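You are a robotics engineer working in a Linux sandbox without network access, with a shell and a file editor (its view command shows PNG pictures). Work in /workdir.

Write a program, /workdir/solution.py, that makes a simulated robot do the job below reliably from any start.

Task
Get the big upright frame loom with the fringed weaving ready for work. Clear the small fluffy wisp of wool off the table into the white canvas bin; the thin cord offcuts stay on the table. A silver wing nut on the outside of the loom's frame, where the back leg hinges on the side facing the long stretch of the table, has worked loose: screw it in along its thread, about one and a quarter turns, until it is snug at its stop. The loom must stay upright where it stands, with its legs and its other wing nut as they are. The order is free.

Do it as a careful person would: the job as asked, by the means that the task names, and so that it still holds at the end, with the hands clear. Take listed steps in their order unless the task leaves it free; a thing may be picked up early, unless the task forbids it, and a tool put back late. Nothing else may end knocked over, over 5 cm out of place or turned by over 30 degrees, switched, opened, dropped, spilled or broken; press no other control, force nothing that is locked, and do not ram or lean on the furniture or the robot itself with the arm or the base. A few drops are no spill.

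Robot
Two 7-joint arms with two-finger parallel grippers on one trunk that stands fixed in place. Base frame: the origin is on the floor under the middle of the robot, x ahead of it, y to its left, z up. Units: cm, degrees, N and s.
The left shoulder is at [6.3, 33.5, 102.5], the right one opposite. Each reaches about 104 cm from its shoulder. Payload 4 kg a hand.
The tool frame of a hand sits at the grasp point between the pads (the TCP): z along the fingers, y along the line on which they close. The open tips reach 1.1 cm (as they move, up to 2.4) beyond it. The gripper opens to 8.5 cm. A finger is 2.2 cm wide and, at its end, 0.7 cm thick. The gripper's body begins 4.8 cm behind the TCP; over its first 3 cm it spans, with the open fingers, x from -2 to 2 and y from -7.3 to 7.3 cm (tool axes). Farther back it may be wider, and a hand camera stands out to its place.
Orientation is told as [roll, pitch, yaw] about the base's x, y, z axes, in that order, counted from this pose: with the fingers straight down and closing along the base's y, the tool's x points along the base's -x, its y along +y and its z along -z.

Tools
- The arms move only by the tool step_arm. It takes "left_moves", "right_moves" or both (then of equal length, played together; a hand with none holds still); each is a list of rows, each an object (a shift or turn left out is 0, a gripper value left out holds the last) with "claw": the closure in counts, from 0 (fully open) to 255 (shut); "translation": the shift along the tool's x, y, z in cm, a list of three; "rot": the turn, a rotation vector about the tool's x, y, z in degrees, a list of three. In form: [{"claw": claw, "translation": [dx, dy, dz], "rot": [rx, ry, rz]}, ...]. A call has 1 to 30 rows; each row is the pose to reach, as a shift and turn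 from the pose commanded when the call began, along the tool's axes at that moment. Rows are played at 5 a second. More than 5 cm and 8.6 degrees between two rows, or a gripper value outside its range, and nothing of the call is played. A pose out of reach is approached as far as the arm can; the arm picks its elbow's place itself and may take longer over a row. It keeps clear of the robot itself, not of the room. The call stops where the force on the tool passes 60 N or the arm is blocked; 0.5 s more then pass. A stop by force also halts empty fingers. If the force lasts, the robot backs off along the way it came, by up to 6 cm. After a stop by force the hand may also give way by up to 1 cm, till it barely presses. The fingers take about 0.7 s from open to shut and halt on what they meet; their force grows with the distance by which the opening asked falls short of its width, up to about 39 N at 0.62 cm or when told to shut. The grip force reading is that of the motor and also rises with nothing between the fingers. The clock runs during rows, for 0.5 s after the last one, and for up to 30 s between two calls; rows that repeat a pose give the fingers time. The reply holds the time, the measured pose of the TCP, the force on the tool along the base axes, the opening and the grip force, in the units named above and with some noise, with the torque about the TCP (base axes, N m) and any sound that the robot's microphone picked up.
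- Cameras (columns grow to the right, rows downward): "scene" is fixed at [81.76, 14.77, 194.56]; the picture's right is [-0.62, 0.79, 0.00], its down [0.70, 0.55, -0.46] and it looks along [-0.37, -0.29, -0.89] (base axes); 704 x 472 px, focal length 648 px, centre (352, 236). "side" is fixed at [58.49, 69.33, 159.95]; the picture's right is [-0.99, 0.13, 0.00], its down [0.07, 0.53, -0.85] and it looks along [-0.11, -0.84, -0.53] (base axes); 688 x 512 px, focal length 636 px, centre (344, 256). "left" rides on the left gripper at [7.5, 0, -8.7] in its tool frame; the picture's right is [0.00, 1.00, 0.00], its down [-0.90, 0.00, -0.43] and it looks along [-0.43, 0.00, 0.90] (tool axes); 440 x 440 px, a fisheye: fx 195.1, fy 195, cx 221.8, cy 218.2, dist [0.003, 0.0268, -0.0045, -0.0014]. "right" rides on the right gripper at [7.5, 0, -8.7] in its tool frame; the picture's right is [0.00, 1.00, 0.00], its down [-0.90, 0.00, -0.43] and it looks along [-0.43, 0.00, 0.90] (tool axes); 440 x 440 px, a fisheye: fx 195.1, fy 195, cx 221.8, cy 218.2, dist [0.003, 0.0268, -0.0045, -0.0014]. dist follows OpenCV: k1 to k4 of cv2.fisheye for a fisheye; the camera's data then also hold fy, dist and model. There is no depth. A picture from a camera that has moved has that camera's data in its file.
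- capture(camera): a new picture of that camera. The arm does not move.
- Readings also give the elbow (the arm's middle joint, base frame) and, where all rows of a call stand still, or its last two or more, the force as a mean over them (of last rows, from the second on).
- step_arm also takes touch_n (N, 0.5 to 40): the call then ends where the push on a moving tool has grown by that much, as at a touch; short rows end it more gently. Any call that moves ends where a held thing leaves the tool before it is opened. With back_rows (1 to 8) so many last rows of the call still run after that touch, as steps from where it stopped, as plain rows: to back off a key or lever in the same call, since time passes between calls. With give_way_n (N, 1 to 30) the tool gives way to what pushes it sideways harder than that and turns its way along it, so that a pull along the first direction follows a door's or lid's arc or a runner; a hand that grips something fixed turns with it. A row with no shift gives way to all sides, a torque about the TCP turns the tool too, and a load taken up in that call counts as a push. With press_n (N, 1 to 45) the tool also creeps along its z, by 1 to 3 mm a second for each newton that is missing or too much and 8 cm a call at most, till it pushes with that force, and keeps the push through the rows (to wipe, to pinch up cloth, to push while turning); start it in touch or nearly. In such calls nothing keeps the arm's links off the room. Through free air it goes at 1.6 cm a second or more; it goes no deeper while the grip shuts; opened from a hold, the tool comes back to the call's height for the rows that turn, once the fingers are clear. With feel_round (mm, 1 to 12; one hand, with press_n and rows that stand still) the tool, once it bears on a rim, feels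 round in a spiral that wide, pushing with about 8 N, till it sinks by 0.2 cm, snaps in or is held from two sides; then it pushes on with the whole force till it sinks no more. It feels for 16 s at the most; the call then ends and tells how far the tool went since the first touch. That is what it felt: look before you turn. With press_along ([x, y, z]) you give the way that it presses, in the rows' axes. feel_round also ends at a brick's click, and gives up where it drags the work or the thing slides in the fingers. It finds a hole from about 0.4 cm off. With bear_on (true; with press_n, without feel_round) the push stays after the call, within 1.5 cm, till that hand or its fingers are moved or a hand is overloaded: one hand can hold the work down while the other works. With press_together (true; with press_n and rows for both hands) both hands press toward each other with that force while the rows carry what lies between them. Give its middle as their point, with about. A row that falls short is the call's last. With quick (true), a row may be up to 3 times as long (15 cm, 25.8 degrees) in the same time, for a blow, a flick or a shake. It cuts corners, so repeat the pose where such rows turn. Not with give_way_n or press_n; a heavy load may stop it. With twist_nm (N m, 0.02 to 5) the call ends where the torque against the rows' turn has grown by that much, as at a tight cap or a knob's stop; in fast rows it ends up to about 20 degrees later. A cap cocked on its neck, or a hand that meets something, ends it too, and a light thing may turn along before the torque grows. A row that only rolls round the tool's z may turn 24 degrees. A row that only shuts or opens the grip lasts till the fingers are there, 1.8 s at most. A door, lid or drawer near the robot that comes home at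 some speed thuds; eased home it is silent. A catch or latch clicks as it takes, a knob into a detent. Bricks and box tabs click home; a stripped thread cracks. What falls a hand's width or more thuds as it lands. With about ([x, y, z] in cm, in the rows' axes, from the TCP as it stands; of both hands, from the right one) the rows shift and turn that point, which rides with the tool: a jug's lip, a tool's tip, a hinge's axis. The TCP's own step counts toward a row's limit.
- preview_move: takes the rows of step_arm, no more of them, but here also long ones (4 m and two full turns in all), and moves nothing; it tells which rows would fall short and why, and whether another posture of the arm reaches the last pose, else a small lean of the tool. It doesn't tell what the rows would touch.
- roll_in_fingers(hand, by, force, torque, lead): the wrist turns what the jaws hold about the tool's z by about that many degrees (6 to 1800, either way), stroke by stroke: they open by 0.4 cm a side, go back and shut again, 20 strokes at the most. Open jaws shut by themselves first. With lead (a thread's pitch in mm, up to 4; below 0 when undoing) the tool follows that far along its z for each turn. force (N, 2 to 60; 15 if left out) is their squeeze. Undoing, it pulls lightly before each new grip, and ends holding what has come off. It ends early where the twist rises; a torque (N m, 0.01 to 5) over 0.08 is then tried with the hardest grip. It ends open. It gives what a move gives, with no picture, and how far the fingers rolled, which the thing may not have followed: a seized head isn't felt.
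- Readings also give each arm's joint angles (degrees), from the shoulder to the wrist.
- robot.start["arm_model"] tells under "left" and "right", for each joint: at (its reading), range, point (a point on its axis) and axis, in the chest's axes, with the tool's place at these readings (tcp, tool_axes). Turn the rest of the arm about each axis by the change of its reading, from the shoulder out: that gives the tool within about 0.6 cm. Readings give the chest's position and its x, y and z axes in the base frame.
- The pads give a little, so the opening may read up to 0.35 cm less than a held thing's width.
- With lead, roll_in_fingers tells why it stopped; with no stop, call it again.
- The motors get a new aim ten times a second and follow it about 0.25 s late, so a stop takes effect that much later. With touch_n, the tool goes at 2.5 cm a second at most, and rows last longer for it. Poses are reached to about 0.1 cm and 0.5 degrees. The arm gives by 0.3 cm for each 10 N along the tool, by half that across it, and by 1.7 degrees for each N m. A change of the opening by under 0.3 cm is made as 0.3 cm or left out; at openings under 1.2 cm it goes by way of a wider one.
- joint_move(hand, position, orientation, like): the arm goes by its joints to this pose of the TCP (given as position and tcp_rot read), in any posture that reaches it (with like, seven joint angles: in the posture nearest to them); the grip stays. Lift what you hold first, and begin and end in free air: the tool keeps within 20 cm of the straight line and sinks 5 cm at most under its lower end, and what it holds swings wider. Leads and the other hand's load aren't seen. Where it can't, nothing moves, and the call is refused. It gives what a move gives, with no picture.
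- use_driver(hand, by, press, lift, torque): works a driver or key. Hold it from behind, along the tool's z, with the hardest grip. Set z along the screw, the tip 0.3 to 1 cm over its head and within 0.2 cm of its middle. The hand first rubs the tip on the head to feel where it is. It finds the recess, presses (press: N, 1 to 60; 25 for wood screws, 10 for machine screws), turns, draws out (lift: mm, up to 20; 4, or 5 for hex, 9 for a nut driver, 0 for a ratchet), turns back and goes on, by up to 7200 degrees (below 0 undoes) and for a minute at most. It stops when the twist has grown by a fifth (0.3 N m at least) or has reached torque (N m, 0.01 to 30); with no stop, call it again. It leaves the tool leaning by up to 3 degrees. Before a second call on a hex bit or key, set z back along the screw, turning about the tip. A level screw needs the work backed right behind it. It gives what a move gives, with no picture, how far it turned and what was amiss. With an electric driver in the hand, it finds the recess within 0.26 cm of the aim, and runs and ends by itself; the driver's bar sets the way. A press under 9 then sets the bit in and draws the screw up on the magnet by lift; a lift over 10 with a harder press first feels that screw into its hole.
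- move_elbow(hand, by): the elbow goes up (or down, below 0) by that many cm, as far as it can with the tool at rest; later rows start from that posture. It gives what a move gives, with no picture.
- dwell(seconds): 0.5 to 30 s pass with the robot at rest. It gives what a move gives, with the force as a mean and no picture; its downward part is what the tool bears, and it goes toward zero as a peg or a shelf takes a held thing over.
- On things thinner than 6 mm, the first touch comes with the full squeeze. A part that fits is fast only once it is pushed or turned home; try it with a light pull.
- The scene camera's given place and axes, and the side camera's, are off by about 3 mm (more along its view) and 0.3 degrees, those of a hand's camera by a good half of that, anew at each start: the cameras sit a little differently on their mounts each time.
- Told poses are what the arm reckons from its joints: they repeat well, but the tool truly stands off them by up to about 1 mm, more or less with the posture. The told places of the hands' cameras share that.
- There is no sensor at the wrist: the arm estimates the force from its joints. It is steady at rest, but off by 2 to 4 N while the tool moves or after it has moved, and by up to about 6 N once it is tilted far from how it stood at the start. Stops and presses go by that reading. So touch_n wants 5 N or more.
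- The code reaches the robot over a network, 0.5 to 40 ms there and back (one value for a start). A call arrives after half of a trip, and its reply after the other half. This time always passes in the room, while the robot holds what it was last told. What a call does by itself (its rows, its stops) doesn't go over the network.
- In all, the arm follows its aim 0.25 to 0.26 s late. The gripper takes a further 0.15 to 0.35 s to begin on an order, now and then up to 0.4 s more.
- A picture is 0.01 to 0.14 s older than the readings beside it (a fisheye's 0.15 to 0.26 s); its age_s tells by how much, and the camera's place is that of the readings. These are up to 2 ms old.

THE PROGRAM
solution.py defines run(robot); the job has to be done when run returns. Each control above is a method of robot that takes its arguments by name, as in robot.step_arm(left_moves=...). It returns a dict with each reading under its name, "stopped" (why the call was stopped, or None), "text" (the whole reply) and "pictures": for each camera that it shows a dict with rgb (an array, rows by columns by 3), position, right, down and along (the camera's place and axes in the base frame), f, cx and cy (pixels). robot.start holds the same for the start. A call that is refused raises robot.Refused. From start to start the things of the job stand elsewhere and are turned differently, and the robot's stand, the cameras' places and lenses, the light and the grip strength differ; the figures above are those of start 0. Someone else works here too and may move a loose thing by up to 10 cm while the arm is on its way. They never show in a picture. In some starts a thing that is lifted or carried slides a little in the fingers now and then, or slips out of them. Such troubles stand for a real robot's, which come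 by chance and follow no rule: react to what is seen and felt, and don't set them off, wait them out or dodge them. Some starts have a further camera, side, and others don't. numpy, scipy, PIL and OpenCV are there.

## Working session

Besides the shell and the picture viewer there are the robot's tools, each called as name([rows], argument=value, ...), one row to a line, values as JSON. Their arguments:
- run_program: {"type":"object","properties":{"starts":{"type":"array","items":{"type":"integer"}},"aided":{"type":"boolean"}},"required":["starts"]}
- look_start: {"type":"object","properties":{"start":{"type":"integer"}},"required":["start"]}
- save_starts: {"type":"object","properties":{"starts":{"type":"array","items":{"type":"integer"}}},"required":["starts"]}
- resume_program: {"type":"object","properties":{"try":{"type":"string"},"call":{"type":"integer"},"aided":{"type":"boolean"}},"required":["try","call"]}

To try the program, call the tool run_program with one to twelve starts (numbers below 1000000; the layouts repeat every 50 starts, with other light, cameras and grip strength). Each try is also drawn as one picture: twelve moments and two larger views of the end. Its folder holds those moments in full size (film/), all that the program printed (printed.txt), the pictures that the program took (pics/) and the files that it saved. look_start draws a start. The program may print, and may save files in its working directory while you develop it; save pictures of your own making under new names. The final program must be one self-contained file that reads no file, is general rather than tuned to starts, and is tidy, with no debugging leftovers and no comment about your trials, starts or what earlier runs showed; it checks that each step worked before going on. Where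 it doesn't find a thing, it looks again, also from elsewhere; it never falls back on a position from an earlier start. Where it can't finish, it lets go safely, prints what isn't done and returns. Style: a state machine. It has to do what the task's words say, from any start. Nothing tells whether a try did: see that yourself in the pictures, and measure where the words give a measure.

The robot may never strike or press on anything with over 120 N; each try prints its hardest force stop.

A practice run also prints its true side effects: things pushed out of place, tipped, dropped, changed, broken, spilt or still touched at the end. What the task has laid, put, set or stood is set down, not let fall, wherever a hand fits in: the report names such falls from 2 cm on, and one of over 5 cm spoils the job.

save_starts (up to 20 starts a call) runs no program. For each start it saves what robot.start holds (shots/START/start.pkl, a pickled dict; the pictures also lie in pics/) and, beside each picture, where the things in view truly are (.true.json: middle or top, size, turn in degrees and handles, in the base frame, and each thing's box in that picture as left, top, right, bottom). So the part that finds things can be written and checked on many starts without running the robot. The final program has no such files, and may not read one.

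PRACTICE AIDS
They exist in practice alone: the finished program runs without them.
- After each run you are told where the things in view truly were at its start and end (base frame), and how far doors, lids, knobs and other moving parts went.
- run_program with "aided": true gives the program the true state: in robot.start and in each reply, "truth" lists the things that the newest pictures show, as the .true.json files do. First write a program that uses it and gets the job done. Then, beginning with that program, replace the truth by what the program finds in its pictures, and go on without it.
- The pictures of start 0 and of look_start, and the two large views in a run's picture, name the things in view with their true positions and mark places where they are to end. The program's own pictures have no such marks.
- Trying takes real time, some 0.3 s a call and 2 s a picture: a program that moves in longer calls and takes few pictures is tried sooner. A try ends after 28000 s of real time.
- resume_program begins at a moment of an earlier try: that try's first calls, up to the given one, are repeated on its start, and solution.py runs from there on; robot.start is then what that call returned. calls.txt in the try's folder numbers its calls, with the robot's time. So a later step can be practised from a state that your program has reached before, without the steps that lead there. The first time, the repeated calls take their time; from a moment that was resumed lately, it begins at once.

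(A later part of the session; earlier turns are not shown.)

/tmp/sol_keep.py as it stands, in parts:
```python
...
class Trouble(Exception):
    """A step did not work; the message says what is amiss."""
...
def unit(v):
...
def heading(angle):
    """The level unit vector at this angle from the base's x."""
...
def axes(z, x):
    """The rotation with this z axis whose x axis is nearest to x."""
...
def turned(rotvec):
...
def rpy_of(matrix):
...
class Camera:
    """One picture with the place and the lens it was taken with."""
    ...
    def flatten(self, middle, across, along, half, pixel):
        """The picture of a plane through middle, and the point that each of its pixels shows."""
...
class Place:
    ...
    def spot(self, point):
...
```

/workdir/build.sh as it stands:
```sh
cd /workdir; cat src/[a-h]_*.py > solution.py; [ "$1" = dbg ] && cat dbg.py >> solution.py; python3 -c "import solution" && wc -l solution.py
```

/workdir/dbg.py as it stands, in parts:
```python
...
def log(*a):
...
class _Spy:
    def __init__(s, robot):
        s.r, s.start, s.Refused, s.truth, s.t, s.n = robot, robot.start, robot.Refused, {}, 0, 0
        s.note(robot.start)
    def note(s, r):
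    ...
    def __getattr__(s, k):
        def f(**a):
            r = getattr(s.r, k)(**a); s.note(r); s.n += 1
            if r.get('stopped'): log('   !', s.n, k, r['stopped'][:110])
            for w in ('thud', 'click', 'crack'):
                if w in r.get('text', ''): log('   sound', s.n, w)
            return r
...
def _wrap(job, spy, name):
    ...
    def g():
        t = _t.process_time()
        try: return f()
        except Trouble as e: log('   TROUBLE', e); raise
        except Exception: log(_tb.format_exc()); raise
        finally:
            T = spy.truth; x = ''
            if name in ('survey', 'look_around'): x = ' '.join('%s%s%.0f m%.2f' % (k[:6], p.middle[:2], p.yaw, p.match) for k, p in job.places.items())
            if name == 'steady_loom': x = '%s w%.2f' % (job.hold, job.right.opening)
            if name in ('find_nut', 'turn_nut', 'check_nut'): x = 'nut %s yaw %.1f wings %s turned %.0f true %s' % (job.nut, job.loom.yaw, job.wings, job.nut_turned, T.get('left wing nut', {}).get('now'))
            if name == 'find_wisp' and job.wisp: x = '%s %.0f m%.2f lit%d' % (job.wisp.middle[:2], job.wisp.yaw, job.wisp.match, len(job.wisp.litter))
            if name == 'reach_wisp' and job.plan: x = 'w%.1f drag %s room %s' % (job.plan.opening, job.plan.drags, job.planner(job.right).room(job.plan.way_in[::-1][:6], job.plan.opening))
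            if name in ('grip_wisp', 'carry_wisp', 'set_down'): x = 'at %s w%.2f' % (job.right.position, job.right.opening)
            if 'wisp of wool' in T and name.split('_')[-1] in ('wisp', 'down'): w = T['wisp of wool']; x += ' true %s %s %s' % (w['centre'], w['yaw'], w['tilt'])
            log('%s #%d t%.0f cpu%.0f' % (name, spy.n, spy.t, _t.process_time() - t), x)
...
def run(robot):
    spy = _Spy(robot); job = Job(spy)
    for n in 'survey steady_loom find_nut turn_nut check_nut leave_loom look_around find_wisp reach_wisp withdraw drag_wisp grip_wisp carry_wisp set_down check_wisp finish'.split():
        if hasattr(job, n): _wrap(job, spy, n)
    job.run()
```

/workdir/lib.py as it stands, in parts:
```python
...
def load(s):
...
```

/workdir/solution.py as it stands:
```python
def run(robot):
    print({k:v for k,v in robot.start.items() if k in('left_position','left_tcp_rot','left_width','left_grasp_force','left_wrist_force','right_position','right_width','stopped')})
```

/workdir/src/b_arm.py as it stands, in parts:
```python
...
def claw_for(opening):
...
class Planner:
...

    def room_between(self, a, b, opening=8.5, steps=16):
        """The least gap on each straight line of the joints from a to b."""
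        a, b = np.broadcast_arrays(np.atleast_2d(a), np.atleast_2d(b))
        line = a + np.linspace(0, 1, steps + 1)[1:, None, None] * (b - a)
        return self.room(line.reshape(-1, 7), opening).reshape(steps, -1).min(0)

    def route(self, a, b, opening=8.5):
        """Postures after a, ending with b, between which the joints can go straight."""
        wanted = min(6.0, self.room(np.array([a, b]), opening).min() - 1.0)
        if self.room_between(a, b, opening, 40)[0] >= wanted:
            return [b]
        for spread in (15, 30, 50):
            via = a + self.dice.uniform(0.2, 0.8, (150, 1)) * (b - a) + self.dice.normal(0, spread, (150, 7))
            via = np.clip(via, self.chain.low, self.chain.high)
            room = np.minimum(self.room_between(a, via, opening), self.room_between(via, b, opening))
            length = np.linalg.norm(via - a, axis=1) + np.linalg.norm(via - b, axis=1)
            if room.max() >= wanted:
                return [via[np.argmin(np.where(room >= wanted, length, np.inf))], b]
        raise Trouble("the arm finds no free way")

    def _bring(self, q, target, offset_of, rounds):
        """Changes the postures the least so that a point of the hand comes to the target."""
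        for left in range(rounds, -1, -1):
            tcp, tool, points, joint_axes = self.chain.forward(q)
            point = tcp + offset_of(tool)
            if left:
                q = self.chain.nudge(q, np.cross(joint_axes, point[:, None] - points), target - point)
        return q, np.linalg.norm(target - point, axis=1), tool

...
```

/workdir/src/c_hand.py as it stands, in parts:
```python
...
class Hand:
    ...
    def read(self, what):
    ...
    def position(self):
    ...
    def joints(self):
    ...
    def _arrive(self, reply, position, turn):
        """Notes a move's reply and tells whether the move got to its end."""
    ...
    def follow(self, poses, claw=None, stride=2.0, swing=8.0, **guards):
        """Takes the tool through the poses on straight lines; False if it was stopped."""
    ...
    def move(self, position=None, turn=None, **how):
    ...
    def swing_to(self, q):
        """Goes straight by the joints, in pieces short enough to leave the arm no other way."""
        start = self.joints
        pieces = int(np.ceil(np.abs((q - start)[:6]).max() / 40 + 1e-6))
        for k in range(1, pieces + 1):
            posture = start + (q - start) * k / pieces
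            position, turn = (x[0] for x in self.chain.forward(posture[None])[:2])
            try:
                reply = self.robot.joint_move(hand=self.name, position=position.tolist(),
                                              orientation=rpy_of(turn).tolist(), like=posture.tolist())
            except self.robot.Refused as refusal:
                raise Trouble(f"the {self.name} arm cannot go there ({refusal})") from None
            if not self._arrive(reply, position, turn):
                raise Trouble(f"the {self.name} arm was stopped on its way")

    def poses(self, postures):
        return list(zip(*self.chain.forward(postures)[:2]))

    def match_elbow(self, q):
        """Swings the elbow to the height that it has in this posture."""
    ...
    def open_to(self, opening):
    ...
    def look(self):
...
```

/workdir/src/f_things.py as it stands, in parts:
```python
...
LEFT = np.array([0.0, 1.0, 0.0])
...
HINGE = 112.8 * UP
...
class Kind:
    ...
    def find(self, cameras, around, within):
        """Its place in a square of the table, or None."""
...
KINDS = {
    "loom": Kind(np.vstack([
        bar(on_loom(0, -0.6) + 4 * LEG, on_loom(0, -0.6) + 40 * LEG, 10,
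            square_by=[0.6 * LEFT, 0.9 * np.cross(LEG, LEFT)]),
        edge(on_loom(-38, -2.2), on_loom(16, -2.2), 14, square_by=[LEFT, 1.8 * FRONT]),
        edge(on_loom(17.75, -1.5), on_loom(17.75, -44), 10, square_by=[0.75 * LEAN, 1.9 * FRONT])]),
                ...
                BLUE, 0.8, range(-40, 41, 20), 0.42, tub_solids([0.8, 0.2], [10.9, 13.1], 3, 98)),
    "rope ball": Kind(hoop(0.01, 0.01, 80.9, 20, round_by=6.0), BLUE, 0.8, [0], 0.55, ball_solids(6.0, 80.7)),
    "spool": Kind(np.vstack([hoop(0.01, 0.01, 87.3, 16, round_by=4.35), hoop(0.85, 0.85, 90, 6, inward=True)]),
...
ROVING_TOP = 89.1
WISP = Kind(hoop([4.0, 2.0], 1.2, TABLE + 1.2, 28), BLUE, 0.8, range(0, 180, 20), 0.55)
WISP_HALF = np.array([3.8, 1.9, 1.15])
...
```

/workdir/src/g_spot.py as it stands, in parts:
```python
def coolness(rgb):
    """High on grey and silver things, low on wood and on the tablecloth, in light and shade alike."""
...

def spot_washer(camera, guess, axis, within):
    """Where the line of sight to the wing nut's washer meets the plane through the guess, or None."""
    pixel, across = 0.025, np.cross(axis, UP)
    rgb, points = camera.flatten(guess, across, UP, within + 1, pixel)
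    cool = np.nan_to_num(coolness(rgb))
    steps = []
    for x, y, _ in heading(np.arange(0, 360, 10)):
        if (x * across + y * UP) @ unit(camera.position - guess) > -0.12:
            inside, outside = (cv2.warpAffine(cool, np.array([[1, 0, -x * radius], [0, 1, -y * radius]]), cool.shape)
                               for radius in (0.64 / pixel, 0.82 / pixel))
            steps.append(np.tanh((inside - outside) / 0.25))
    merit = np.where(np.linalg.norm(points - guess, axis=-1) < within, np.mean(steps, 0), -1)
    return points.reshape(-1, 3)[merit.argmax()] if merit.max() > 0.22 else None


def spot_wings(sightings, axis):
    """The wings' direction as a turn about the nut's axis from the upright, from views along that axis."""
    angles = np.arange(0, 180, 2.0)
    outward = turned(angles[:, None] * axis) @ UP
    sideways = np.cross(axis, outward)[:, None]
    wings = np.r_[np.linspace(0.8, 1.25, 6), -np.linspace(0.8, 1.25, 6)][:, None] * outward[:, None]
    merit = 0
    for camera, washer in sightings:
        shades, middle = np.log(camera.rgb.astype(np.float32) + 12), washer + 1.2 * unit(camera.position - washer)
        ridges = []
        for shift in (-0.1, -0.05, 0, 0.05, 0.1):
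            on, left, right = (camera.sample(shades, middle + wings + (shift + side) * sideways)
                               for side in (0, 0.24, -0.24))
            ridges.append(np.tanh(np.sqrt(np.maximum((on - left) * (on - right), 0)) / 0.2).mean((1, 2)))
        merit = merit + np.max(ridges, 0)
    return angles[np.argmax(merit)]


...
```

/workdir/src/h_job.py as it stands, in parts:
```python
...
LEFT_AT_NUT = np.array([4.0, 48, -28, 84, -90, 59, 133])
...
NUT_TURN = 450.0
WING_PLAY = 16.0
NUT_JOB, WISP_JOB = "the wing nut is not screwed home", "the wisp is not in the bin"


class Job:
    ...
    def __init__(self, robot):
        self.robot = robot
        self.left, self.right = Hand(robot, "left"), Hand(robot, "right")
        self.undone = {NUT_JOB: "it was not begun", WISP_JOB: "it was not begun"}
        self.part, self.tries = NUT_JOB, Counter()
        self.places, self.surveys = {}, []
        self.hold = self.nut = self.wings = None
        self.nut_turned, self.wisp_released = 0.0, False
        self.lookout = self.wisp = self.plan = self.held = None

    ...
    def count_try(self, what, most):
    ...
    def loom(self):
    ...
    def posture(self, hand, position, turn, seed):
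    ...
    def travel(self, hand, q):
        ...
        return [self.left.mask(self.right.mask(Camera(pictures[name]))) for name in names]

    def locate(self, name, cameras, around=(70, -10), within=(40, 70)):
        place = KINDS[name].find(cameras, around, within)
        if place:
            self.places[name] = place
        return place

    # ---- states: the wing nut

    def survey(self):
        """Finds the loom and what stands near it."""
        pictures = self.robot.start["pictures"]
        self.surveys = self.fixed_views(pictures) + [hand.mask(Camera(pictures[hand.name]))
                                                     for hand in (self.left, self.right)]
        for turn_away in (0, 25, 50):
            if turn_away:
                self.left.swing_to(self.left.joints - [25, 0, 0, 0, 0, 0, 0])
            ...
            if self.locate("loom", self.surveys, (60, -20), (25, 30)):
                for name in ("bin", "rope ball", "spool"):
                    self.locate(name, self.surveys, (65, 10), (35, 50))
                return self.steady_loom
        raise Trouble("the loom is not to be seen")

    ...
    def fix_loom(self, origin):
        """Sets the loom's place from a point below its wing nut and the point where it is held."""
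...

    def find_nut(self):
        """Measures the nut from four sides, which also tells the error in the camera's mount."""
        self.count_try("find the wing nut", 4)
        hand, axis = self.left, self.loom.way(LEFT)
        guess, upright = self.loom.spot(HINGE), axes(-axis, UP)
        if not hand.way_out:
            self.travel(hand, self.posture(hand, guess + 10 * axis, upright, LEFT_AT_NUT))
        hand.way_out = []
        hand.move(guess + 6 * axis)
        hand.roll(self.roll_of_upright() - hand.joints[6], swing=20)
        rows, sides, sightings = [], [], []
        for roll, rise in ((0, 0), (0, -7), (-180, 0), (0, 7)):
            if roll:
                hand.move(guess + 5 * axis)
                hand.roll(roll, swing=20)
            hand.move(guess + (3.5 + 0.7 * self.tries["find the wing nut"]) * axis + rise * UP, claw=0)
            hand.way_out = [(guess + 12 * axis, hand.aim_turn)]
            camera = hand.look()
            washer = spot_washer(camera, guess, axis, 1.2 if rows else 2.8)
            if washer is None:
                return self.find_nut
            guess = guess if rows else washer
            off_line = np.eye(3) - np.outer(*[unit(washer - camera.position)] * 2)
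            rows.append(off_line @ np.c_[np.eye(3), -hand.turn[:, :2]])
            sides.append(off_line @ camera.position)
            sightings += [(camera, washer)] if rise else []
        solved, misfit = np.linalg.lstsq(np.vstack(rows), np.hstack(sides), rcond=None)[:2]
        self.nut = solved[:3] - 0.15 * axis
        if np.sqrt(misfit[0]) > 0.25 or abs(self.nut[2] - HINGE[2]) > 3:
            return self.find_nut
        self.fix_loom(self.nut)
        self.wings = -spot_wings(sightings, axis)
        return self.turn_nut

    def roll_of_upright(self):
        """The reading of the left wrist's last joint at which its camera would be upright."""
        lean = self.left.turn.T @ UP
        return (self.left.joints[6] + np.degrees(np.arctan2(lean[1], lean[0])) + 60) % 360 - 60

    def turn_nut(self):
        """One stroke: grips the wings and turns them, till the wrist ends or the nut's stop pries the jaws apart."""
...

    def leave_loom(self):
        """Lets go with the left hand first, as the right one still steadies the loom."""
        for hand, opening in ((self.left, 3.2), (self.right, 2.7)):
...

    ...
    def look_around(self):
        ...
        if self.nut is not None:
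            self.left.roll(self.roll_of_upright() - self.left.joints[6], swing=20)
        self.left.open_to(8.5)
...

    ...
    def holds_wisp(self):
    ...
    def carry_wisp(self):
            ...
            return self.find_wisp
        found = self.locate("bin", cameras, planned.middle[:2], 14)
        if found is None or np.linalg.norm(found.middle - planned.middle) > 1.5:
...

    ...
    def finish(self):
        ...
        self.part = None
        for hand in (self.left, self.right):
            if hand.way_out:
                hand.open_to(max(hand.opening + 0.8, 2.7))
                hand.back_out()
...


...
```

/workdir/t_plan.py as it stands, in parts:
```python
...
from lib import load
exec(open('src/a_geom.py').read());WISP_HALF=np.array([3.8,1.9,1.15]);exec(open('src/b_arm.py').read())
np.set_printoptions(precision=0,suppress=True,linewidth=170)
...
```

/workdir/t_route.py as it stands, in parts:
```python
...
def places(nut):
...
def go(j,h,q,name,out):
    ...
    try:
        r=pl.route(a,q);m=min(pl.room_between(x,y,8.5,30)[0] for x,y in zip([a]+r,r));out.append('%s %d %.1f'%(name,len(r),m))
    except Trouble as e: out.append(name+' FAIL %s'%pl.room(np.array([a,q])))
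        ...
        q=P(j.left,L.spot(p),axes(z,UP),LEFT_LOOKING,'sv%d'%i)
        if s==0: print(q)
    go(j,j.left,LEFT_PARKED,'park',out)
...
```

```bash
cd /workdir; cat > ed.py <<'E'
def sub(f,a,b,n=1):
    f='/workdir/src/'+f;s=open(f).read(); assert a in s,(f,a); open(f,'w').write(s.replace(a,b) if n==0 else s.replace(a,b,n))
def swap(f,start,end,new):
    f='/workdir/src/'+f;s=open(f).read();i=s.index(start);j=s.index(end,i+1) if end else len(s);open(f,'w').write(s[:i]+new+s[j:])
E
python3 - <<'E'
from ed import *
swap('b_arm.py','    def route(','    def _bring','''    def route(self, a, b, opening=8.5, count=80):
        """Postures after a, ending with b, between which the joints can go straight."""
        wanted = min(6.0, self.room(np.array([a, b]), opening).min() - 1.0)
        if self.room_between(a, b, opening, 40)[0] >= wanted:
            return [b]
        best = np.linspace(a, b, 4)
        for spread in (40, 40, 30, 30, 20, 20, 12, 12, 8):
            ways = np.tile(best, (count, 1, 1))
            bend = self.dice.normal(size=(count, 1, 7)) + 0.6 * self.dice.normal(size=(count, 2, 7))
            ways[:, 1:3] += np.linspace(0, spread, count)[:, None, None] * bend
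            ways[:, 1:3] = np.clip(ways[:, 1:3], self.chain.low, self.chain.high)
            room = np.min([self.room_between(ways[:, i], ways[:, i + 1], opening, 12) for i in range(3)], 0)
            length = np.linalg.norm(np.diff(ways, axis=1), axis=2).sum(1)
            choice = np.argmin(length + 80 * np.maximum(wanted - room, 0))
            best = ways[choice]
        if room[choice] < min(wanted, 2.5):
            raise Trouble("the arm finds no free way")
        return best[1:]

''')
swap('g_spot.py','def spot_washer','def spot_wings','''def spot_washer(cameras, guess, axis, within):
    """Where each camera's line of sight to the wing nut's washer meets the plane through the guess, or None.

    The pictures first agree on the rough place, as a glare on the wood may mislead a single one.
    """
    pixel, across = 0.025, np.cross(axis, UP)
    merits = []
    for camera in cameras:
        rgb, points = camera.flatten(guess, across, UP, within + 1.5, pixel)
        cool = np.nan_to_num(coolness(rgb))
        steps = []
        for x, y, _ in heading(np.arange(0, 360, 10)):
            if (x * across + y * UP) @ unit(camera.position - guess) > -0.12:
                inside, outside = (cv2.warpAffine(cool, np.array([[1, 0, -x * out], [0, 1, -y * out]]), cool.shape)
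                                   for out in (0.64 / pixel, 0.82 / pixel))
                steps.append(np.tanh((inside - outside) / 0.25))
        merits.append(np.mean(steps, 0))

    def peak(merit, middle, radius):
        return np.argmax(np.where(np.linalg.norm(points - middle, axis=-1) < radius, merit, -np.inf))

    agreed = sum(cv2.blur(cv2.dilate(merit, np.ones((29, 29))), (15, 15)) for merit in merits)
    rough = points.reshape(-1, 3)[peak(agreed, guess, within)]
    peaks = [peak(merit, rough, 0.9) for merit in merits]
    if min(merit.flat[index] for merit, index in zip(merits, peaks)) < 0.2:
        return None
    return points.reshape(-1, 3)[peaks]


def cross_sights(cameras, sighted, tools):
    """The point where the lines of sight meet, allowing for a shift of the camera on its mount, and the misfit."""
    rows, sides = [], []
    for camera, point, tool in zip(cameras, sighted, tools):
        off_line = np.eye(3) - np.outer(*[unit(point - camera.position)] * 2)
        rows.append(off_line @ np.c_[np.eye(3), -tool[:, :2]])
        sides.append(off_line @ camera.position)
    solved, misfit = np.linalg.lstsq(np.vstack(rows), np.hstack(sides), rcond=None)[:2]
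    return solved[:3], np.sqrt(misfit.sum())


''')
swap('h_job.py','    def find_nut','    def leave_loom','''    def find_nut(self):
        """Measures the nut from four sides, which also tells the error in the camera's mount."""
        self.count_try("find the wing nut", 4)
        hand, axis = self.left, self.loom.way(LEFT)
        guess = self.loom.spot(HINGE)
        if not hand.way_out:
            self.travel(hand, self.posture(hand, guess + 10 * axis, axes(-axis, UP), LEFT_AT_NUT))
        station = guess + (3.8 + 0.6 * self.tries["find the wing nut"]) * axis
        cameras, tools = [], []
        for roll, rise in ((0, 0), (0, -7), (-180, 0), (-180, 7)):
            if not rise:
                hand.move(station + axis)
                self.roll_left_to(roll)
            hand.move(station + rise * UP, claw=0)
            hand.way_out = [(guess + 12 * axis, hand.aim_turn)]
            cameras.append(hand.look())
            tools.append(hand.turn)
        sighted = spot_washer(cameras, guess, axis, 2.5)
        if sighted is None:
            return self.find_nut
        washer, misfit = cross_sights(cameras, sighted, tools)
        if misfit > 0.25 or abs(washer[2] - HINGE[2]) > 1.5:
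            return self.find_nut
        self.nut = washer - 0.15 * axis
        self.fix_loom(self.nut)
        self.wings = -spot_wings(zip(cameras[1::2], sighted[1::2]), axis)
        return self.grip_nut

    def left_roll(self):
        """The left hand's roll from where its camera is upright, counted on through whole turns of the wrist."""
        lean, wrist = self.left.aim_turn.T @ UP, self.left.joints[6] - LEFT_AT_NUT[6]
        return wrist + (180 - np.degrees(np.arctan2(lean[1], lean[0])) - wrist) % 360 - 180

    def roll_left_to(self, roll):
        self.left.roll(roll - self.left_roll(), swing=20)

    def grip_nut(self):
        """Shuts the jaws on the nut's hub, along its wings, with the wrist wound back."""
        self.count_try("grip the wing nut", 10)
        hand, axis = self.left, self.loom.way(LEFT)
        least = self.left_roll() - hand.joints[6] - 160
        self.wings = least + (self.wings - least) % 180
        turn = axes(-axis, UP) @ turned(UP * self.wings)
        hand.move(self.nut + 5.5 * axis, claw=claw_for(2.4))
        self.roll_left_to(self.wings)
        hand.way_out = [(self.nut + 12 * axis, turn)]
        hand.move(self.nut + 5 * axis, turn)
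        hand.move(self.nut + (self.stand_off - self.nut_turned / 3600) * axis, stride=0.7)
        hand.move(claw=255)
        if 0.65 < hand.opening < 1.25:
            return self.turn_nut
        too_shallow = hand.opening < 1 and self.stand_off > 2.3
        self.let_go_of_nut()
        self.stand_off = self.stand_off - 0.25 if too_shallow else STAND_OFF
        return self.grip_nut if too_shallow else self.find_nut

    def let_go_of_nut(self):
        hand, axis = self.left, self.loom.way(LEFT)
        hand.open_to(3.2)
        hand.way_out = [(self.nut + 12 * axis, hand.aim_turn)]
        hand.move(self.nut + 5.5 * axis)

    def turn_nut(self):
        """One stroke: turns the nut till the wrist ends or the nut's stop pries the jaws apart."""
        hand = self.left
        most, stroke = min(185, 164 - hand.joints[6]), 0
        least_opening, turning, pried = hand.opening, True, False
        while turning and not pried and stroke < most:
            near_stop = self.nut_turned + stroke > NUT_TURN - 90
            step = min(6 if near_stop else 37, most - stroke)
            turning = hand.roll(step, swing=3 if near_stop else 8)
            stroke += step
            least_opening = min(least_opening, hand.opening)
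            pried = hand.opening > least_opening + 0.45
        lag = min(WING_PLAY + (10 if pried else 0), stroke)
        self.nut_turned, self.wings = self.nut_turned + stroke - lag, self.wings + stroke - lag
        hand.roll(-0.75 * lag, swing=4)
        self.let_go_of_nut()
        return self.check_nut if pried or not turning or least_opening < 0.6 else self.grip_nut

    def check_nut(self):
        """Sees how far the wings have really come; a stop well before the whole turn is tried again."""
        hand, axis = self.left, self.loom.way(LEFT)
        hand.move(self.nut + 4.5 * axis - 7 * hand.aim_turn[:, 0], claw=0)
        cameras = [hand.look()]
        sighted = spot_washer(cameras, self.nut, axis, 0.8)
        if sighted is not None:
            ahead = (-spot_wings(zip(cameras, sighted), axis) - self.wings + 90) % 180 - 90
            self.wings, self.nut_turned = self.wings + ahead, self.nut_turned + ahead
        self.tries["stop"] += 1
        if self.nut_turned < NUT_TURN - 25 and self.tries["stop"] < 3:
            return self.grip_nut
        if self.nut_turned < NUT_TURN - 90:
            raise Trouble(f"it sticks after {self.nut_turned:.0f} degrees")
        del self.undone[NUT_JOB]
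        return self.leave_loom

''')
sub('h_job.py','WING_PLAY = 16.0\n','WING_PLAY = 16.0\nSTAND_OFF = 2.85\n')
sub('h_job.py','self.nut_turned, self.wisp_released = 0.0, False','self.nut_turned, self.stand_off, self.wisp_released = 0.0, STAND_OFF, False')
sub('h_job.py','self.left.roll(self.roll_of_upright() - self.left.joints[6], swing=20)','self.roll_left_to(0)')
sub('h_job.py','''                for name in ("bin", "rope ball", "spool"):
                    if name in self.places:
                        self.locate(name, [camera], self.places[name].middle[:2], 12)''','''                for name in ("bin", "rope ball", "spool"):
                    self.locate(name, [camera])''')
swap('h_job.py','    def locate(','    # ---- states: the wing','''    def locate(self, name, cameras, around=(68, -5), within=(38, 70)):
        """Finds a thing, near its last place if it has one."""
        if name in self.places:
            around, within = self.places[name].middle[:2], 13
        place = KINDS[name].find(cameras, around, within)
        if place:
            self.places[name] = place
        return place

''')
sub('h_job.py','self.locate("bin", cameras, planned.middle[:2], 14)','self.locate("bin", cameras)')
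sub('f_things.py','range(0, 180, 20), 0.55)','range(0, 180, 20), 0.68)')
sub('f_things.py','BLUE, 0.8, [0], 0.55, ball','BLUE, 0.8, [0], 0.48, ball')
sub('c_hand.py','''            try:
                reply = self.robot.joint_move(hand=self.name, position=position.tolist(),
                                              orientation=rpy_of(turn).tolist(), like=posture.tolist())
            except self.robot.Refused as refusal:
                raise Trouble(f"the {self.name} arm cannot go there ({refusal})") from None
            if not self._arrive(reply, position, turn):
''','''            try:
                reply = self.robot.joint_move(hand=self.name, position=position.tolist(),
                                              orientation=rpy_of(turn).tolist(), like=posture.tolist())
                arrived = self._arrive(reply, position, turn)
            except self.robot.Refused:
                arrived = self.follow(self.poses(np.linspace(self.joints, posture, 8)[1:]))
                self.match_elbow(posture)
            if not arrived:
''')
sub('h_job.py','''        for hand in (self.left, self.right):
            if hand.way_out:
''','''        if self.holds_wisp() and not self.right.way_out:
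            self.right.way_out = [(self.right.aim, self.right.aim_turn)]
            self.right.move(np.r_[self.right.aim[:2], TABLE + 3], touch_n=7)
        for hand in (self.left, self.right):
            if hand.way_out:
''')
s=open('dbg.py').read()
s=s.replace("r = getattr(s.r, k)(**a); s.note(r); s.n += 1","""try: r = getattr(s.r, k)(**a)
            except s.Refused as e: log('   REFUSED', k, e, np.array(a.get('position', 0)), np.array(a.get('like', 0)), 'from', s.j); raise
            s.note(r); s.n += 1; s.j = r.get('right_joint angles') or getattr(s, 'j', 0)""").replace("s.note(robot.start)","s.note(robot.start); s.j = 0")
s=s.replace("find_nut turn_nut","find_nut grip_nut turn_nut").replace("            if name == 'find_wisp'","            if name == 'grip_nut': x = 'w%.2f so %.2f at %s' % (job.left.opening, job.stand_off, job.left.position)\n            if name == 'find_wisp'")
s=s.replace("'nut %s yaw %.1f wings %s turned %.0f true %s' % (job.nut, job.loom.yaw, job.wings,","'%s wg %.0f turned %.0f true %s' % (job.nut if name == 'find_nut' else '', job.wings or 0,")
open('dbg.py','w').write(s)
E
bash build.sh dbg; cat > t_nut.py <<'E'
import sys,glob,json;from lib import *
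from solution import *
np.set_printoptions(precision=2,suppress=True,linewidth=170)
for run in sorted(glob.glob('runs/02[12]*')):
    s=int(run.split('start')[1]);nut=np.array(load(s)[1]['left wing nut']['pivot']);fs=sorted(glob.glob(f'{run}/pics/*_left.png'))[1:5]
    cs=[Camera(pic(f)) for f in fs];M=np.array([[0,1,0],[-.9,0,-.43],[-.43,0,.9]]);tools=[c.axes.T@M for c in cs]
    for off in ([0,0,0],[1.5,.6,.3],[-1,-.8,0]):
        w=spot_washer(cs,nut+off,LEFT,2.5);p,m=cross_sights(cs,w,tools);print(s,p-nut,'%.2f'%m,spot_wings(zip(cs[1::2],w[1::2]),LEFT),end=' | ')
    print()
E
python3 t_nut.py; time python3 t_route.py 0 2 4
```

```text
1315 solution.py
0 [-0.13 -0.04  0.05] 0.06 154.0 | 0 [-0.11  0.04  0.06] 0.04 154.0 | 0 [-0.12 -0.09  0.04] 0.07 152.0 | 
1 [-0.28  0.17  0.04] 0.08 156.0 | 1 [-0.25  0.18  0.03] 0.04 156.0 | 1 [-0.26  0.1   0.03] 0.08 156.0 | 
2 [-0.13  0.34 -0.02] 0.06 154.0 | 2 [-0.12  0.38 -0.02] 0.05 156.0 | 2 [-0.19 -1.16  0.35] 0.77 154.0 | 
3 [-0.09  0.46 -0.02] 0.03 156.0 | 3 [-0.06  0.49 -0.03] 0.06 158.0 | 3 [-0.09  0.27 -0.08] 0.13 150.0 | 
4 [-0.22  0.11  0.08] 0.06 152.0 | 4 [-0.22  0.15  0.08] 0.06 154.0 | 4 [-0.21 -0.03  0.09] 0.04 152.0 | 
6 [-0.03 -0.12  0.08] 0.15 156.0 | 6 [ 0.06 -0.13  0.05] 0.12 156.0 | 6 [-0.06 -0.13  0.06] 0.06 156.0 | 
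8 [-0.16  0.03  0.1 ] 0.11 152.0 | 8 [-0.15  0.03  0.09] 0.08 154.0 | 8 [-0.15 -0.06  0.09] 0.10 154.0 | 
[ 12.  15. -25.  75.  -4.  42.  14.]
[ 35.  11.  -6.  68.  30.  71. -47.]
[ 68.  40.  75.  72. -35.  64.  -6.]
[ 52.  47.  70.  65. -42.  55.  -3.]
[ 67.  49.  86.  59. -28.  70. -34.]
[ 77.  26.  70.  77. -32.  68.  17.]
0 [ 56. -24.] bar 3 6.4 | nut 1 4.4 | sv0 1 5.4 | sv1 1 13.3 | park 1 13.3 | lo0 3 -2.8 | lo1 1 6.0 | lo2 1 6.0 | lo3 1 7.3
2 [ 56. -19.] bar 3 4.9 | nut 1 4.3 | sv0 1 5.5 | sv1 1 13.3 | park 1 13.9 | lo0 3 -4.0 | lo1 1 6.1 | lo2 1 6.0 | lo3 1 6.5
4 [ 61. -14.] bar 3 3.2 | nut 3 -0.9 | sv0 1 5.7 | sv1 1 13.1 | park 1 15.1 | lo0 3 -4.8 | lo1 1 6.1 | lo2 UNREACH | lo3 1 5.9
real	0m15.186s
user	0m14.398s
sys	0m0.984s
```

```bash
cd /workdir; python3 - <<'E'
from ed import *
swap('b_arm.py','    def room_between(','    def route(','''    def room_between(self, a, b, opening=8.5):
        """The least gap on each straight line of the joints from a to b, tried about every 3 cm."""
        a, b = np.broadcast_arrays(np.atleast_2d(a), np.atleast_2d(b))
        steps = 1 + np.linalg.norm((b - a) * [0.5, 0.5, 0.35, 0.35, 0.15, 0.15, 0.06], axis=1).astype(int)
        lines = np.vstack([np.linspace(end, begin, count, endpoint=False) for begin, end, count in zip(a, b, steps)])
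        return np.minimum.reduceat(self.room(lines, opening), np.cumsum(steps) - steps)

''')
sub('b_arm.py','opening, 40)[0]','opening)[0]');sub('b_arm.py','opening, 12) for','opening) for');sub('b_arm.py','opening=8.5, count=80','opening=8.5, count=60')
sub('g_spot.py','''    agreed = sum(cv2.blur(cv2.dilate(merit, np.ones((29, 29))), (15, 15)) for merit in merits)
''','''    slack = [25 + int(80 * abs(unit(camera.position - guess)[2])) for camera in cameras]
    agreed = sum(cv2.blur(cv2.dilate(merit, np.ones((rows, 25))), (25, 25)) for merit, rows in zip(merits, slack))
''')
sub('g_spot.py','rough, 0.9)','rough, 1.1)')
E
sed -i 's/,8.5,30)/,8.5)/' t_route.py; bash build.sh dbg; python3 t_nut.py; time python3 t_route.py 0 1 2 4 6 10 11 12 13 14
```

```text
1317 solution.py
0 [-0.13 -0.04  0.05] 0.06 154.0 | 0 [-0.11  0.04  0.06] 0.04 154.0 | 0 [-0.12 -0.09  0.04] 0.07 152.0 | 
1 [-0.28  0.17  0.04] 0.08 156.0 | 1 [-0.25  0.18  0.03] 0.04 156.0 | 1 [-0.26  0.1   0.03] 0.08 156.0 | 
2 [-0.13  0.34 -0.02] 0.06 154.0 | 2 [-0.12  0.38 -0.02] 0.05 156.0 | 2 [-0.12  0.25 -0.02] 0.05 154.0 | 
3 [-0.09  0.46 -0.02] 0.03 156.0 | 3 [-0.06  0.49 -0.03] 0.06 158.0 | 3 [-0.09  0.27 -0.08] 0.13 150.0 | 
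4 [-0.22  0.11  0.08] 0.06 152.0 | 4 [-0.22  0.15  0.08] 0.06 154.0 | 4 [-0.21  0.01  0.08] 0.05 152.0 | 
6 [-0.03 -0.12  0.08] 0.15 156.0 | 6 [ 0.06 -0.13  0.05] 0.12 156.0 | 6 [-0.06 -0.13  0.06] 0.06 156.0 | 
8 [-0.16  0.03  0.1 ] 0.11 152.0 | 8 [-0.15  0.03  0.09] 0.08 154.0 | 8 [-0.15 -0.06  0.09] 0.10 154.0 | 
[ 12.  15. -25.  75.  -4.  42.  14.]
[ 35.  11.  -6.  68.  30.  71. -47.]
[ 68.  40.  75.  72. -35.  64.  -6.]
[ 52.  47.  70.  65. -42.  55.  -3.]
[ 67.  49.  86.  59. -28.  70. -34.]
[ 77.  26.  70.  77. -32.  68.  17.]
0 [ 56. -24.] bar 3 6.4 | nut 1 4.4 | sv0 1 5.4 | sv1 1 13.3 | park 1 13.3 | lo0 3 -4.3 | lo1 1 6.0 | lo2 1 6.0 | lo3 1 7.3
1 [ 51. -19.] bar 3 5.2 | nut 1 4.1 | sv0 1 5.5 | sv1 1 13.5 | park 1 13.1 | lo0 3 -3.6 | lo1 1 5.1 | lo2 1 5.9 | lo3 3 -8.6
2 [ 56. -19.] bar 3 4.9 | nut 1 4.3 | sv0 1 5.7 | sv1 1 13.3 | park 1 13.9 | lo0 3 -3.9 | lo1 1 6.1 | lo2 1 6.0 | lo3 1 6.5
4 [ 61. -14.] bar 3 3.2 | nut 3 -0.9 | sv0 1 6.0 | sv1 1 13.1 | park 1 15.1 | lo0 3 -4.7 | lo1 1 6.1 | lo2 UNREACH | lo3 1 5.9
6 [ 61. -19.] bar 3 4.0 | nut 3 -1.9 | sv0 1 6.0 | sv1 1 13.1 | park 1 14.6 | lo0 3 -4.4 | lo1 1 6.1 | lo2 1 6.0 | lo3 1 7.6
10 [ 56. -14.] bar 3 3.0 | nut 3 -0.0 | sv0 1 5.7 | sv1 1 13.3 | park 1 14.5 | lo0 3 -4.4 | lo1 1 6.1 | lo2 1 6.0 | lo3 1 5.8
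11 [ 56. -24.] bar 3 6.5 | nut 1 4.3 | sv0 1 5.4 | sv1 1 13.3 | park 1 13.3 | lo0 3 -4.3 | lo1 1 6.0 | lo2 1 6.0 | lo3 1 7.3
12 [ 56. -14.] bar 3 3.3 | nut 3 1.4 | sv0 1 5.7 | sv1 1 13.3 | park 1 14.5 | lo0 3 -4.4 | lo1 1 6.1 | lo2 1 6.0 | lo3 1 5.8
13 [ 51. -14.] bar 3 2.9 | nut 3 1.8 | sv0 1 5.5 | sv1 1 13.5 | park 1 13.8 | lo0 3 -4.4 | lo1 1 5.3 | lo2 1 6.0 | lo3 1 2.5
14 [ 56. -19.] bar 3 5.1 | nut 3 -0.4 | sv0 1 5.7 | sv1 1 13.3 | park 1 13.9 | lo0 3 -3.9 | lo1 1 6.1 | lo2 1 6.0 | lo3 1 6.5
real	1m25.131s
user	1m17.578s
sys	0m7.736s
```

```bash
cd /workdir; sed -i 's/zip(\[a\]+r,r)/zip([a,*r],r)/; s/if s==0: print(q)/pass/' t_route.py; export OMP_NUM_THREADS=1; python3 t_route.py 0 1 2 4 6 > /tmp/1 & python3 t_route.py 10 11 12 13 14; wait; cat /tmp/1
```

```text
10 [ 56. -14.] bar 3 7.0 | nut 3 4.2 | sv0 1 5.7 | sv1 1 13.3 | park 1 14.5 | lo0 3 5.8 | lo1 1 6.1 | lo2 1 6.0 | lo3 1 5.8
11 [ 56. -24.] bar 3 6.7 | nut 1 4.3 | sv0 1 5.4 | sv1 1 13.3 | park 1 13.3 | lo0 3 5.6 | lo1 1 6.0 | lo2 1 6.0 | lo3 1 7.3
12 [ 56. -14.] bar 3 7.3 | nut 3 4.3 | sv0 1 5.7 | sv1 1 13.3 | park 1 14.5 | lo0 3 5.8 | lo1 1 6.1 | lo2 1 6.0 | lo3 1 5.8
13 [ 51. -14.] bar 3 6.3 | nut 3 4.1 | sv0 1 5.5 | sv1 1 13.5 | park 1 13.8 | lo0 3 4.1 | lo1 1 5.3 | lo2 1 6.0 | lo3 1 2.5
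14 [ 56. -19.] bar 3 7.4 | nut 3 4.2 | sv0 1 5.7 | sv1 1 13.3 | park 1 13.9 | lo0 3 6.3 | lo1 1 6.1 | lo2 1 6.0 | lo3 1 6.5
0 [ 56. -24.] bar 3 6.1 | nut 1 4.4 | sv0 1 5.4 | sv1 1 13.3 | park 1 13.3 | lo0 3 5.6 | lo1 1 6.0 | lo2 1 6.0 | lo3 1 7.3
1 [ 51. -19.] bar 3 6.2 | nut 1 4.1 | sv0 1 5.5 | sv1 1 13.5 | park 1 13.1 | lo0 3 4.3 | lo1 1 5.1 | lo2 1 5.9 | lo3 3 4.2
2 [ 56. -19.] bar 3 6.2 | nut 1 4.3 | sv0 1 5.7 | sv1 1 13.3 | park 1 13.9 | lo0 3 6.3 | lo1 1 6.1 | lo2 1 6.0 | lo3 1 6.5
4 [ 61. -14.] bar 3 6.5 | nut 3 4.3 | sv0 1 6.0 | sv1 1 13.1 | park 1 15.1 | lo0 3 5.4 | lo1 1 6.1 | lo2 UNREACH | lo3 1 5.9
6 [ 61. -19.] bar 3 7.4 | nut 3 4.3 | sv0 1 6.0 | sv1 1 13.1 | park 1 14.6 | lo0 3 6.3 | lo1 1 6.1 | lo2 1 6.0 | lo3 1 7.6
```

run_program(starts=[2,3,8,9,10], aided=true)

```text
start 2: the program ran to its end; ended at 300 s after 185 calls; force stops 0; side effects: none; picture: runs/024_start2/film.png
truly, at the start (base frame, cm): wisp of wool middle [77.8, -23.0, 76.1], turned -5.0 degrees; left wing nut middle [56.4, -18.8, 112.8], turned to 450.0 degrees (shut 0.0, open 450.0); chunky yarn ball middle [52.2, 5.2, 91.8], turned -90.0 degrees; frame loom middle [51.8, -42.5, 102.8], turned -90.0 degrees; left loom leg middle [64.0, -19.9, 95.0], turned to 48.0 degrees (shut 0.0, open 80.0); canvas storage bin middle [52.1, 12.8, 86.5], turned -90.0 degrees; coil of white roving middle [51.6, 9.8, 82.5], turned -90.0 degrees
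truly, at the end (base frame, cm): wisp of wool middle [51.5, 11.8, 90.2], turned 119.0 degrees; left wing nut middle [56.6, -18.8, 112.6], turned to -0.0 degrees (shut 0.0, open 450.0); chunky yarn ball middle [52.2, 5.2, 91.8], turned -90.0 degrees; left loom leg middle [64.4, -19.9, 94.9], turned to 49.0 degrees (shut 0.0, open 80.0); coil of white roving middle [51.6, 9.8, 82.5], turned -90.0 degrees; canvas storage bin middle [52.1, 12.8, 86.5], turned -90.0 degrees; bundle of black silk middle [79.7, 17.9, 96.4], turned -110.0 degrees; cotton warp spool middle [42.6, -7.3, 82.5], turned -90.0 degrees; bundle of olive silk middle [88.4, 12.0, 97.6], turned -70.0 degrees; cord offcut middle [59.1, -5.2, 75.4]; bamboo cane middle [43.0, -1.7, 75.6], turned -90.0 degrees; cord offcut middle [61.8, -6.5, 75.3]; cord offcut middle [66.8, 0.2, 75.1]; cord offcut middle [57.1, -10.5, 75.4]; cord offcut middle [64.1, -8.6, 75.5]; cord offcut middle [53.8, -11.7, 75.4]
truly, parts that move: left wing nut turns from 0 (shut) to 450 (open) degrees: 450 at the start, -0.1 to 450 on the way, -0 at the end; left loom leg turns from 0 (shut) to 80 (open) degrees: 48 at the start, 46.9 to 49 on the way, 49 at the end; right loom leg turns from 0 (shut) to 80 (open) degrees: 48 at the start, 48 to 49 on the way, 49 at the end; right wing nut turns from 0 (shut) to 450 (open) degrees: 120 at the start, 120 to 120 on the way, 120 at the end

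start 3: the program ran to its end; ended at 273 s after 173 calls; force stops 0; side effects: none; picture: runs/024_start3/film.png
truly, at the start (base frame, cm): wisp of wool middle [73.1, -14.4, 76.1], turned 81.0 degrees; left wing nut middle [56.4, -18.8, 112.8], turned to 450.0 degrees (shut 0.0, open 450.0); chunky yarn ball middle [52.2, 5.2, 91.8], turned -90.0 degrees; frame loom middle [51.8, -42.5, 102.8], turned -90.0 degrees; left loom leg middle [64.0, -19.9, 95.0], turned to 48.0 degrees (shut 0.0, open 80.0); cotton warp spool middle [42.6, -7.3, 82.5], turned -90.0 degrees; canvas storage bin middle [52.1, 12.8, 86.5], turned -90.0 degrees; cotton fringe cord middle [37.2, -28.1, 80.8]; cotton fringe cord middle [37.0, -26.3, 80.3]; cotton fringe cord middle [37.3, -29.0, 81.0]; cotton fringe cord middle [36.8, -24.3, 79.8]; coil of white roving middle [51.6, 9.8, 82.5], turned -90.0 degrees
truly, at the end (base frame, cm): wisp of wool middle [50.5, 14.0, 90.2], turned -54.0 degrees; left wing nut middle [56.2, -18.8, 112.7], turned to -0.0 degrees (shut 0.0, open 450.0); chunky yarn ball middle [52.2, 5.2, 91.8], turned -90.0 degrees; left loom leg middle [63.9, -19.8, 95.0], turned to 48.2 degrees (shut 0.0, open 80.0); coil of white roving middle [51.6, 9.8, 82.5], turned -90.0 degrees; canvas storage bin middle [52.1, 12.8, 86.5], turned -90.0 degrees; bundle of black silk middle [79.7, 17.9, 96.4], turned -110.0 degrees; cotton warp spool middle [42.6, -7.3, 82.5], turned -90.0 degrees; bundle of olive silk middle [88.4, 12.0, 97.6], turned -70.0 degrees; cord offcut middle [59.1, -5.2, 75.4]; bamboo cane middle [43.0, -1.7, 75.6], turned -90.0 degrees; cord offcut middle [61.8, -6.5, 75.3]; cord offcut middle [66.8, 0.2, 75.1]; cord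 offcut middle [57.1, -10.5, 75.4]; cord offcut middle [53.8, -11.7, 75.4]; cord offcut middle [64.1, -8.6, 75.5]
truly, parts that move: left wing nut turns from 0 (shut) to 450 (open) degrees: 450 at the start, -0.1 to 450 on the way, -0 at the end; left loom leg turns from 0 (shut) to 80 (open) degrees: 48 at the start, 48 to 48.2 on the way, 48.2 at the end; right loom leg turns from 0 (shut) to 80 (open) degrees: 48 at the start, 48 to 48.2 on the way, 48.2 at the end; right wing nut turns from 0 (shut) to 450 (open) degrees: 120 at the start, 120 to 120 on the way, 120 at the end

start 8: the program ran to its end; ended at 257 s after 159 calls; force stops 0; side effects: none; picture: runs/024_start8/film.png
truly, at the start (base frame, cm): wisp of wool middle [82.8, -23.4, 76.1], turned -80.0 degrees; left wing nut middle [61.4, -18.8, 112.8], turned to 450.0 degrees (shut 0.0, open 450.0); chunky yarn ball middle [57.2, 5.2, 91.8], turned -90.0 degrees; frame loom middle [56.8, -42.5, 102.8], turned -90.0 degrees; cotton warp spool middle [47.6, -7.3, 82.5], turned -90.0 degrees
truly, at the end (base frame, cm): wisp of wool middle [56.5, 13.0, 90.2], turned 63.0 degrees; left wing nut middle [61.3, -18.8, 112.7], turned to -0.0 degrees (shut 0.0, open 450.0); chunky yarn ball middle [57.2, 5.3, 91.8], turned -90.0 degrees; left loom leg middle [69.0, -19.8, 95.0], turned to 48.4 degrees (shut 0.0, open 80.0); coil of white roving middle [56.6, 9.8, 82.5], turned -90.0 degrees; canvas storage bin middle [57.1, 12.8, 86.5], turned -90.0 degrees; bundle of black silk middle [84.7, 17.9, 96.4], turned -110.0 degrees; cotton warp spool middle [47.6, -7.3, 82.5], turned -90.0 degrees; bundle of olive silk middle [93.4, 12.0, 97.6], turned -70.0 degrees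; cord offcut middle [64.1, -5.2, 75.4]; bamboo cane middle [48.0, -1.7, 75.6], turned -90.0 degrees; cord offcut middle [66.8, -6.5, 75.3]; cord offcut middle [62.1, -10.5, 75.4]; cord offcut middle [71.8, 0.2, 75.1]; cord offcut middle [58.8, -11.7, 75.4]; cord offcut middle [69.1, -8.6, 75.5]
truly, parts that move: left wing nut turns from 0 (shut) to 450 (open) degrees: 450 at the start, -0.2 to 450 on the way, -0 at the end; left loom leg turns from 0 (shut) to 80 (open) degrees: 48 at the start, 47.5 to 48.5 on the way, 48.4 at the end; right loom leg turns from 0 (shut) to 80 (open) degrees: 48 at the start, 48 to 48.5 on the way, 48.4 at the end; right wing nut turns from 0 (shut) to 450 (open) degrees: 120 at the start, 120 to 120 on the way, 120 at the end

start 9: the program ran to its end; ended at 311 s after 209 calls; force stops 0; side effects: none; picture: runs/024_start9/film.png
truly, at the start (base frame, cm): wisp of wool middle [82.5, -23.0, 76.1], turned -27.0 degrees; left wing nut middle [56.4, -18.8, 112.8], turned to 450.0 degrees (shut 0.0, open 450.0); frame loom middle [51.8, -42.5, 102.8], turned -90.0 degrees; chunky yarn ball middle [52.2, 5.2, 91.8], turned -90.0 degrees; left loom leg middle [64.0, -19.9, 95.0], turned to 48.0 degrees (shut 0.0, open 80.0); cotton fringe cord middle [37.2, -28.1, 80.8]; canvas storage bin middle [52.1, 12.8, 86.5], turned -90.0 degrees; cotton fringe cord middle [37.3, -29.0, 81.0]; cotton fringe cord middle [37.0, -26.3, 80.3]; cotton fringe cord middle [36.8, -24.3, 79.8]; cotton warp spool middle [42.6, -7.3, 82.5], turned -90.0 degrees; coil of white roving middle [51.6, 9.8, 82.5], turned -90.0 degrees; cotton fringe cord middle [37.1, -31.1, 80.9]
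truly, at the end (base frame, cm): wisp of wool middle [51.2, 13.5, 90.2], turned 94.0 degrees; left wing nut middle [56.1, -18.8, 112.7], turned to -0.0 degrees (shut 0.0, open 450.0); chunky yarn ball middle [52.2, 5.2, 91.8], turned -90.0 degrees; left loom leg middle [63.8, -19.8, 95.0], turned to 48.3 degrees (shut 0.0, open 80.0); coil of white roving middle [51.6, 9.8, 82.5], turned -90.0 degrees; canvas storage bin middle [52.1, 12.8, 86.5], turned -90.0 degrees; bundle of black silk middle [79.7, 17.9, 96.4], turned -110.0 degrees; cotton warp spool middle [42.6, -7.3, 82.5], turned -90.0 degrees; bundle of olive silk middle [88.4, 12.0, 97.6], turned -70.0 degrees; cord offcut middle [59.1, -5.2, 75.4]; bamboo cane middle [43.0, -1.7, 75.6], turned -90.0 degrees; cord offcut middle [61.8, -6.5, 75.3]; cord offcut middle [57.1, -10.5, 75.4]; cord offcut middle [66.8, 0.2, 75.1]; cord offcut middle [53.8, -11.7, 75.4]; cord offcut middle [64.1, -8.6, 75.5]
truly, parts that move: left wing nut turns from 0 (shut) to 450 (open) degrees: 450 at the start, -0.2 to 450 on the way, -0 at the end; left loom leg turns from 0 (shut) to 80 (open) degrees: 48 at the start, 47.9 to 48.3 on the way, 48.3 at the end; right loom leg turns from 0 (shut) to 80 (open) degrees: 48 at the start, 47.9 to 48.3 on the way, 48.3 at the end; right wing nut turns from 0 (shut) to 450 (open) degrees: 120 at the start, 120 to 120 on the way, 120 at the end

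start 10: the program ran to its end; ended at 264 s after 181 calls; force stops 0; side effects: none; picture: runs/024_start10/film.png
truly, at the start (base frame, cm): wisp of wool middle [81.6, -20.0, 76.1], turned -179.0 degrees; left wing nut middle [56.4, -13.8, 112.8], turned to 450.0 degrees (shut 0.0, open 450.0); chunky yarn ball middle [52.2, 10.2, 91.8], turned -90.0 degrees; frame loom middle [51.8, -37.5, 102.8], turned -90.0 degrees; left loom leg middle [64.0, -14.9, 95.0], turned to 48.0 degrees (shut 0.0, open 80.0); cotton warp spool middle [42.6, -2.3, 82.5], turned -90.0 degrees; cotton fringe cord middle [37.2, -23.1, 80.8]; cotton fringe cord middle [37.3, -24.0, 81.0]; cotton fringe cord middle [37.0, -21.3, 80.3]; canvas storage bin middle [52.1, 17.8, 86.5], turned -90.0 degrees; coil of white roving middle [51.6, 14.8, 82.5], turned -90.0 degrees; cotton fringe cord middle [36.8, -19.3, 79.8]; cotton fringe cord middle [37.1, -26.1, 80.9]
truly, at the end (base frame, cm): wisp of wool middle [51.5, 16.9, 90.2], turned -77.0 degrees; left wing nut middle [56.2, -13.8, 112.8], turned to -0.0 degrees (shut 0.0, open 450.0); chunky yarn ball middle [52.2, 10.1, 91.8], turned -91.0 degrees; left loom leg middle [63.9, -14.8, 95.0], turned to 48.0 degrees (shut 0.0, open 80.0); coil of white roving middle [51.6, 14.8, 82.5], turned -90.0 degrees; canvas storage bin middle [52.1, 17.8, 86.5], turned -90.0 degrees; bundle of black silk middle [79.7, 22.9, 96.4], turned -110.0 degrees; cotton warp spool middle [42.6, -2.3, 82.5], turned -90.0 degrees; bundle of olive silk middle [88.4, 17.0, 97.6], turned -70.0 degrees; cord offcut middle [59.1, -0.2, 75.4]; bamboo cane middle [43.0, 3.3, 75.6], turned -90.0 degrees; cord offcut middle [61.8,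 -1.5, 75.3]; cord offcut middle [57.1, -5.5, 75.4]; cord offcut middle [66.8, 5.2, 75.1]; cord offcut middle [53.8, -6.7, 75.4]; cord offcut middle [64.1, -3.6, 75.5]
truly, parts that move: left wing nut turns from 0 (shut) to 450 (open) degrees: 450 at the start, -0.2 to 450 on the way, -0 at the end; left loom leg turns from 0 (shut) to 80 (open) degrees: 48 at the start, 47.7 to 48 on the way, 48 at the end; right loom leg turns from 0 (shut) to 80 (open) degrees: 48 at the start, 47.9 to 48 on the way, 48 at the end; right wing nut turns from 0 (shut) to 450 (open) degrees: 120 at the start, 120 to 120 on the way, 120 at the end
```

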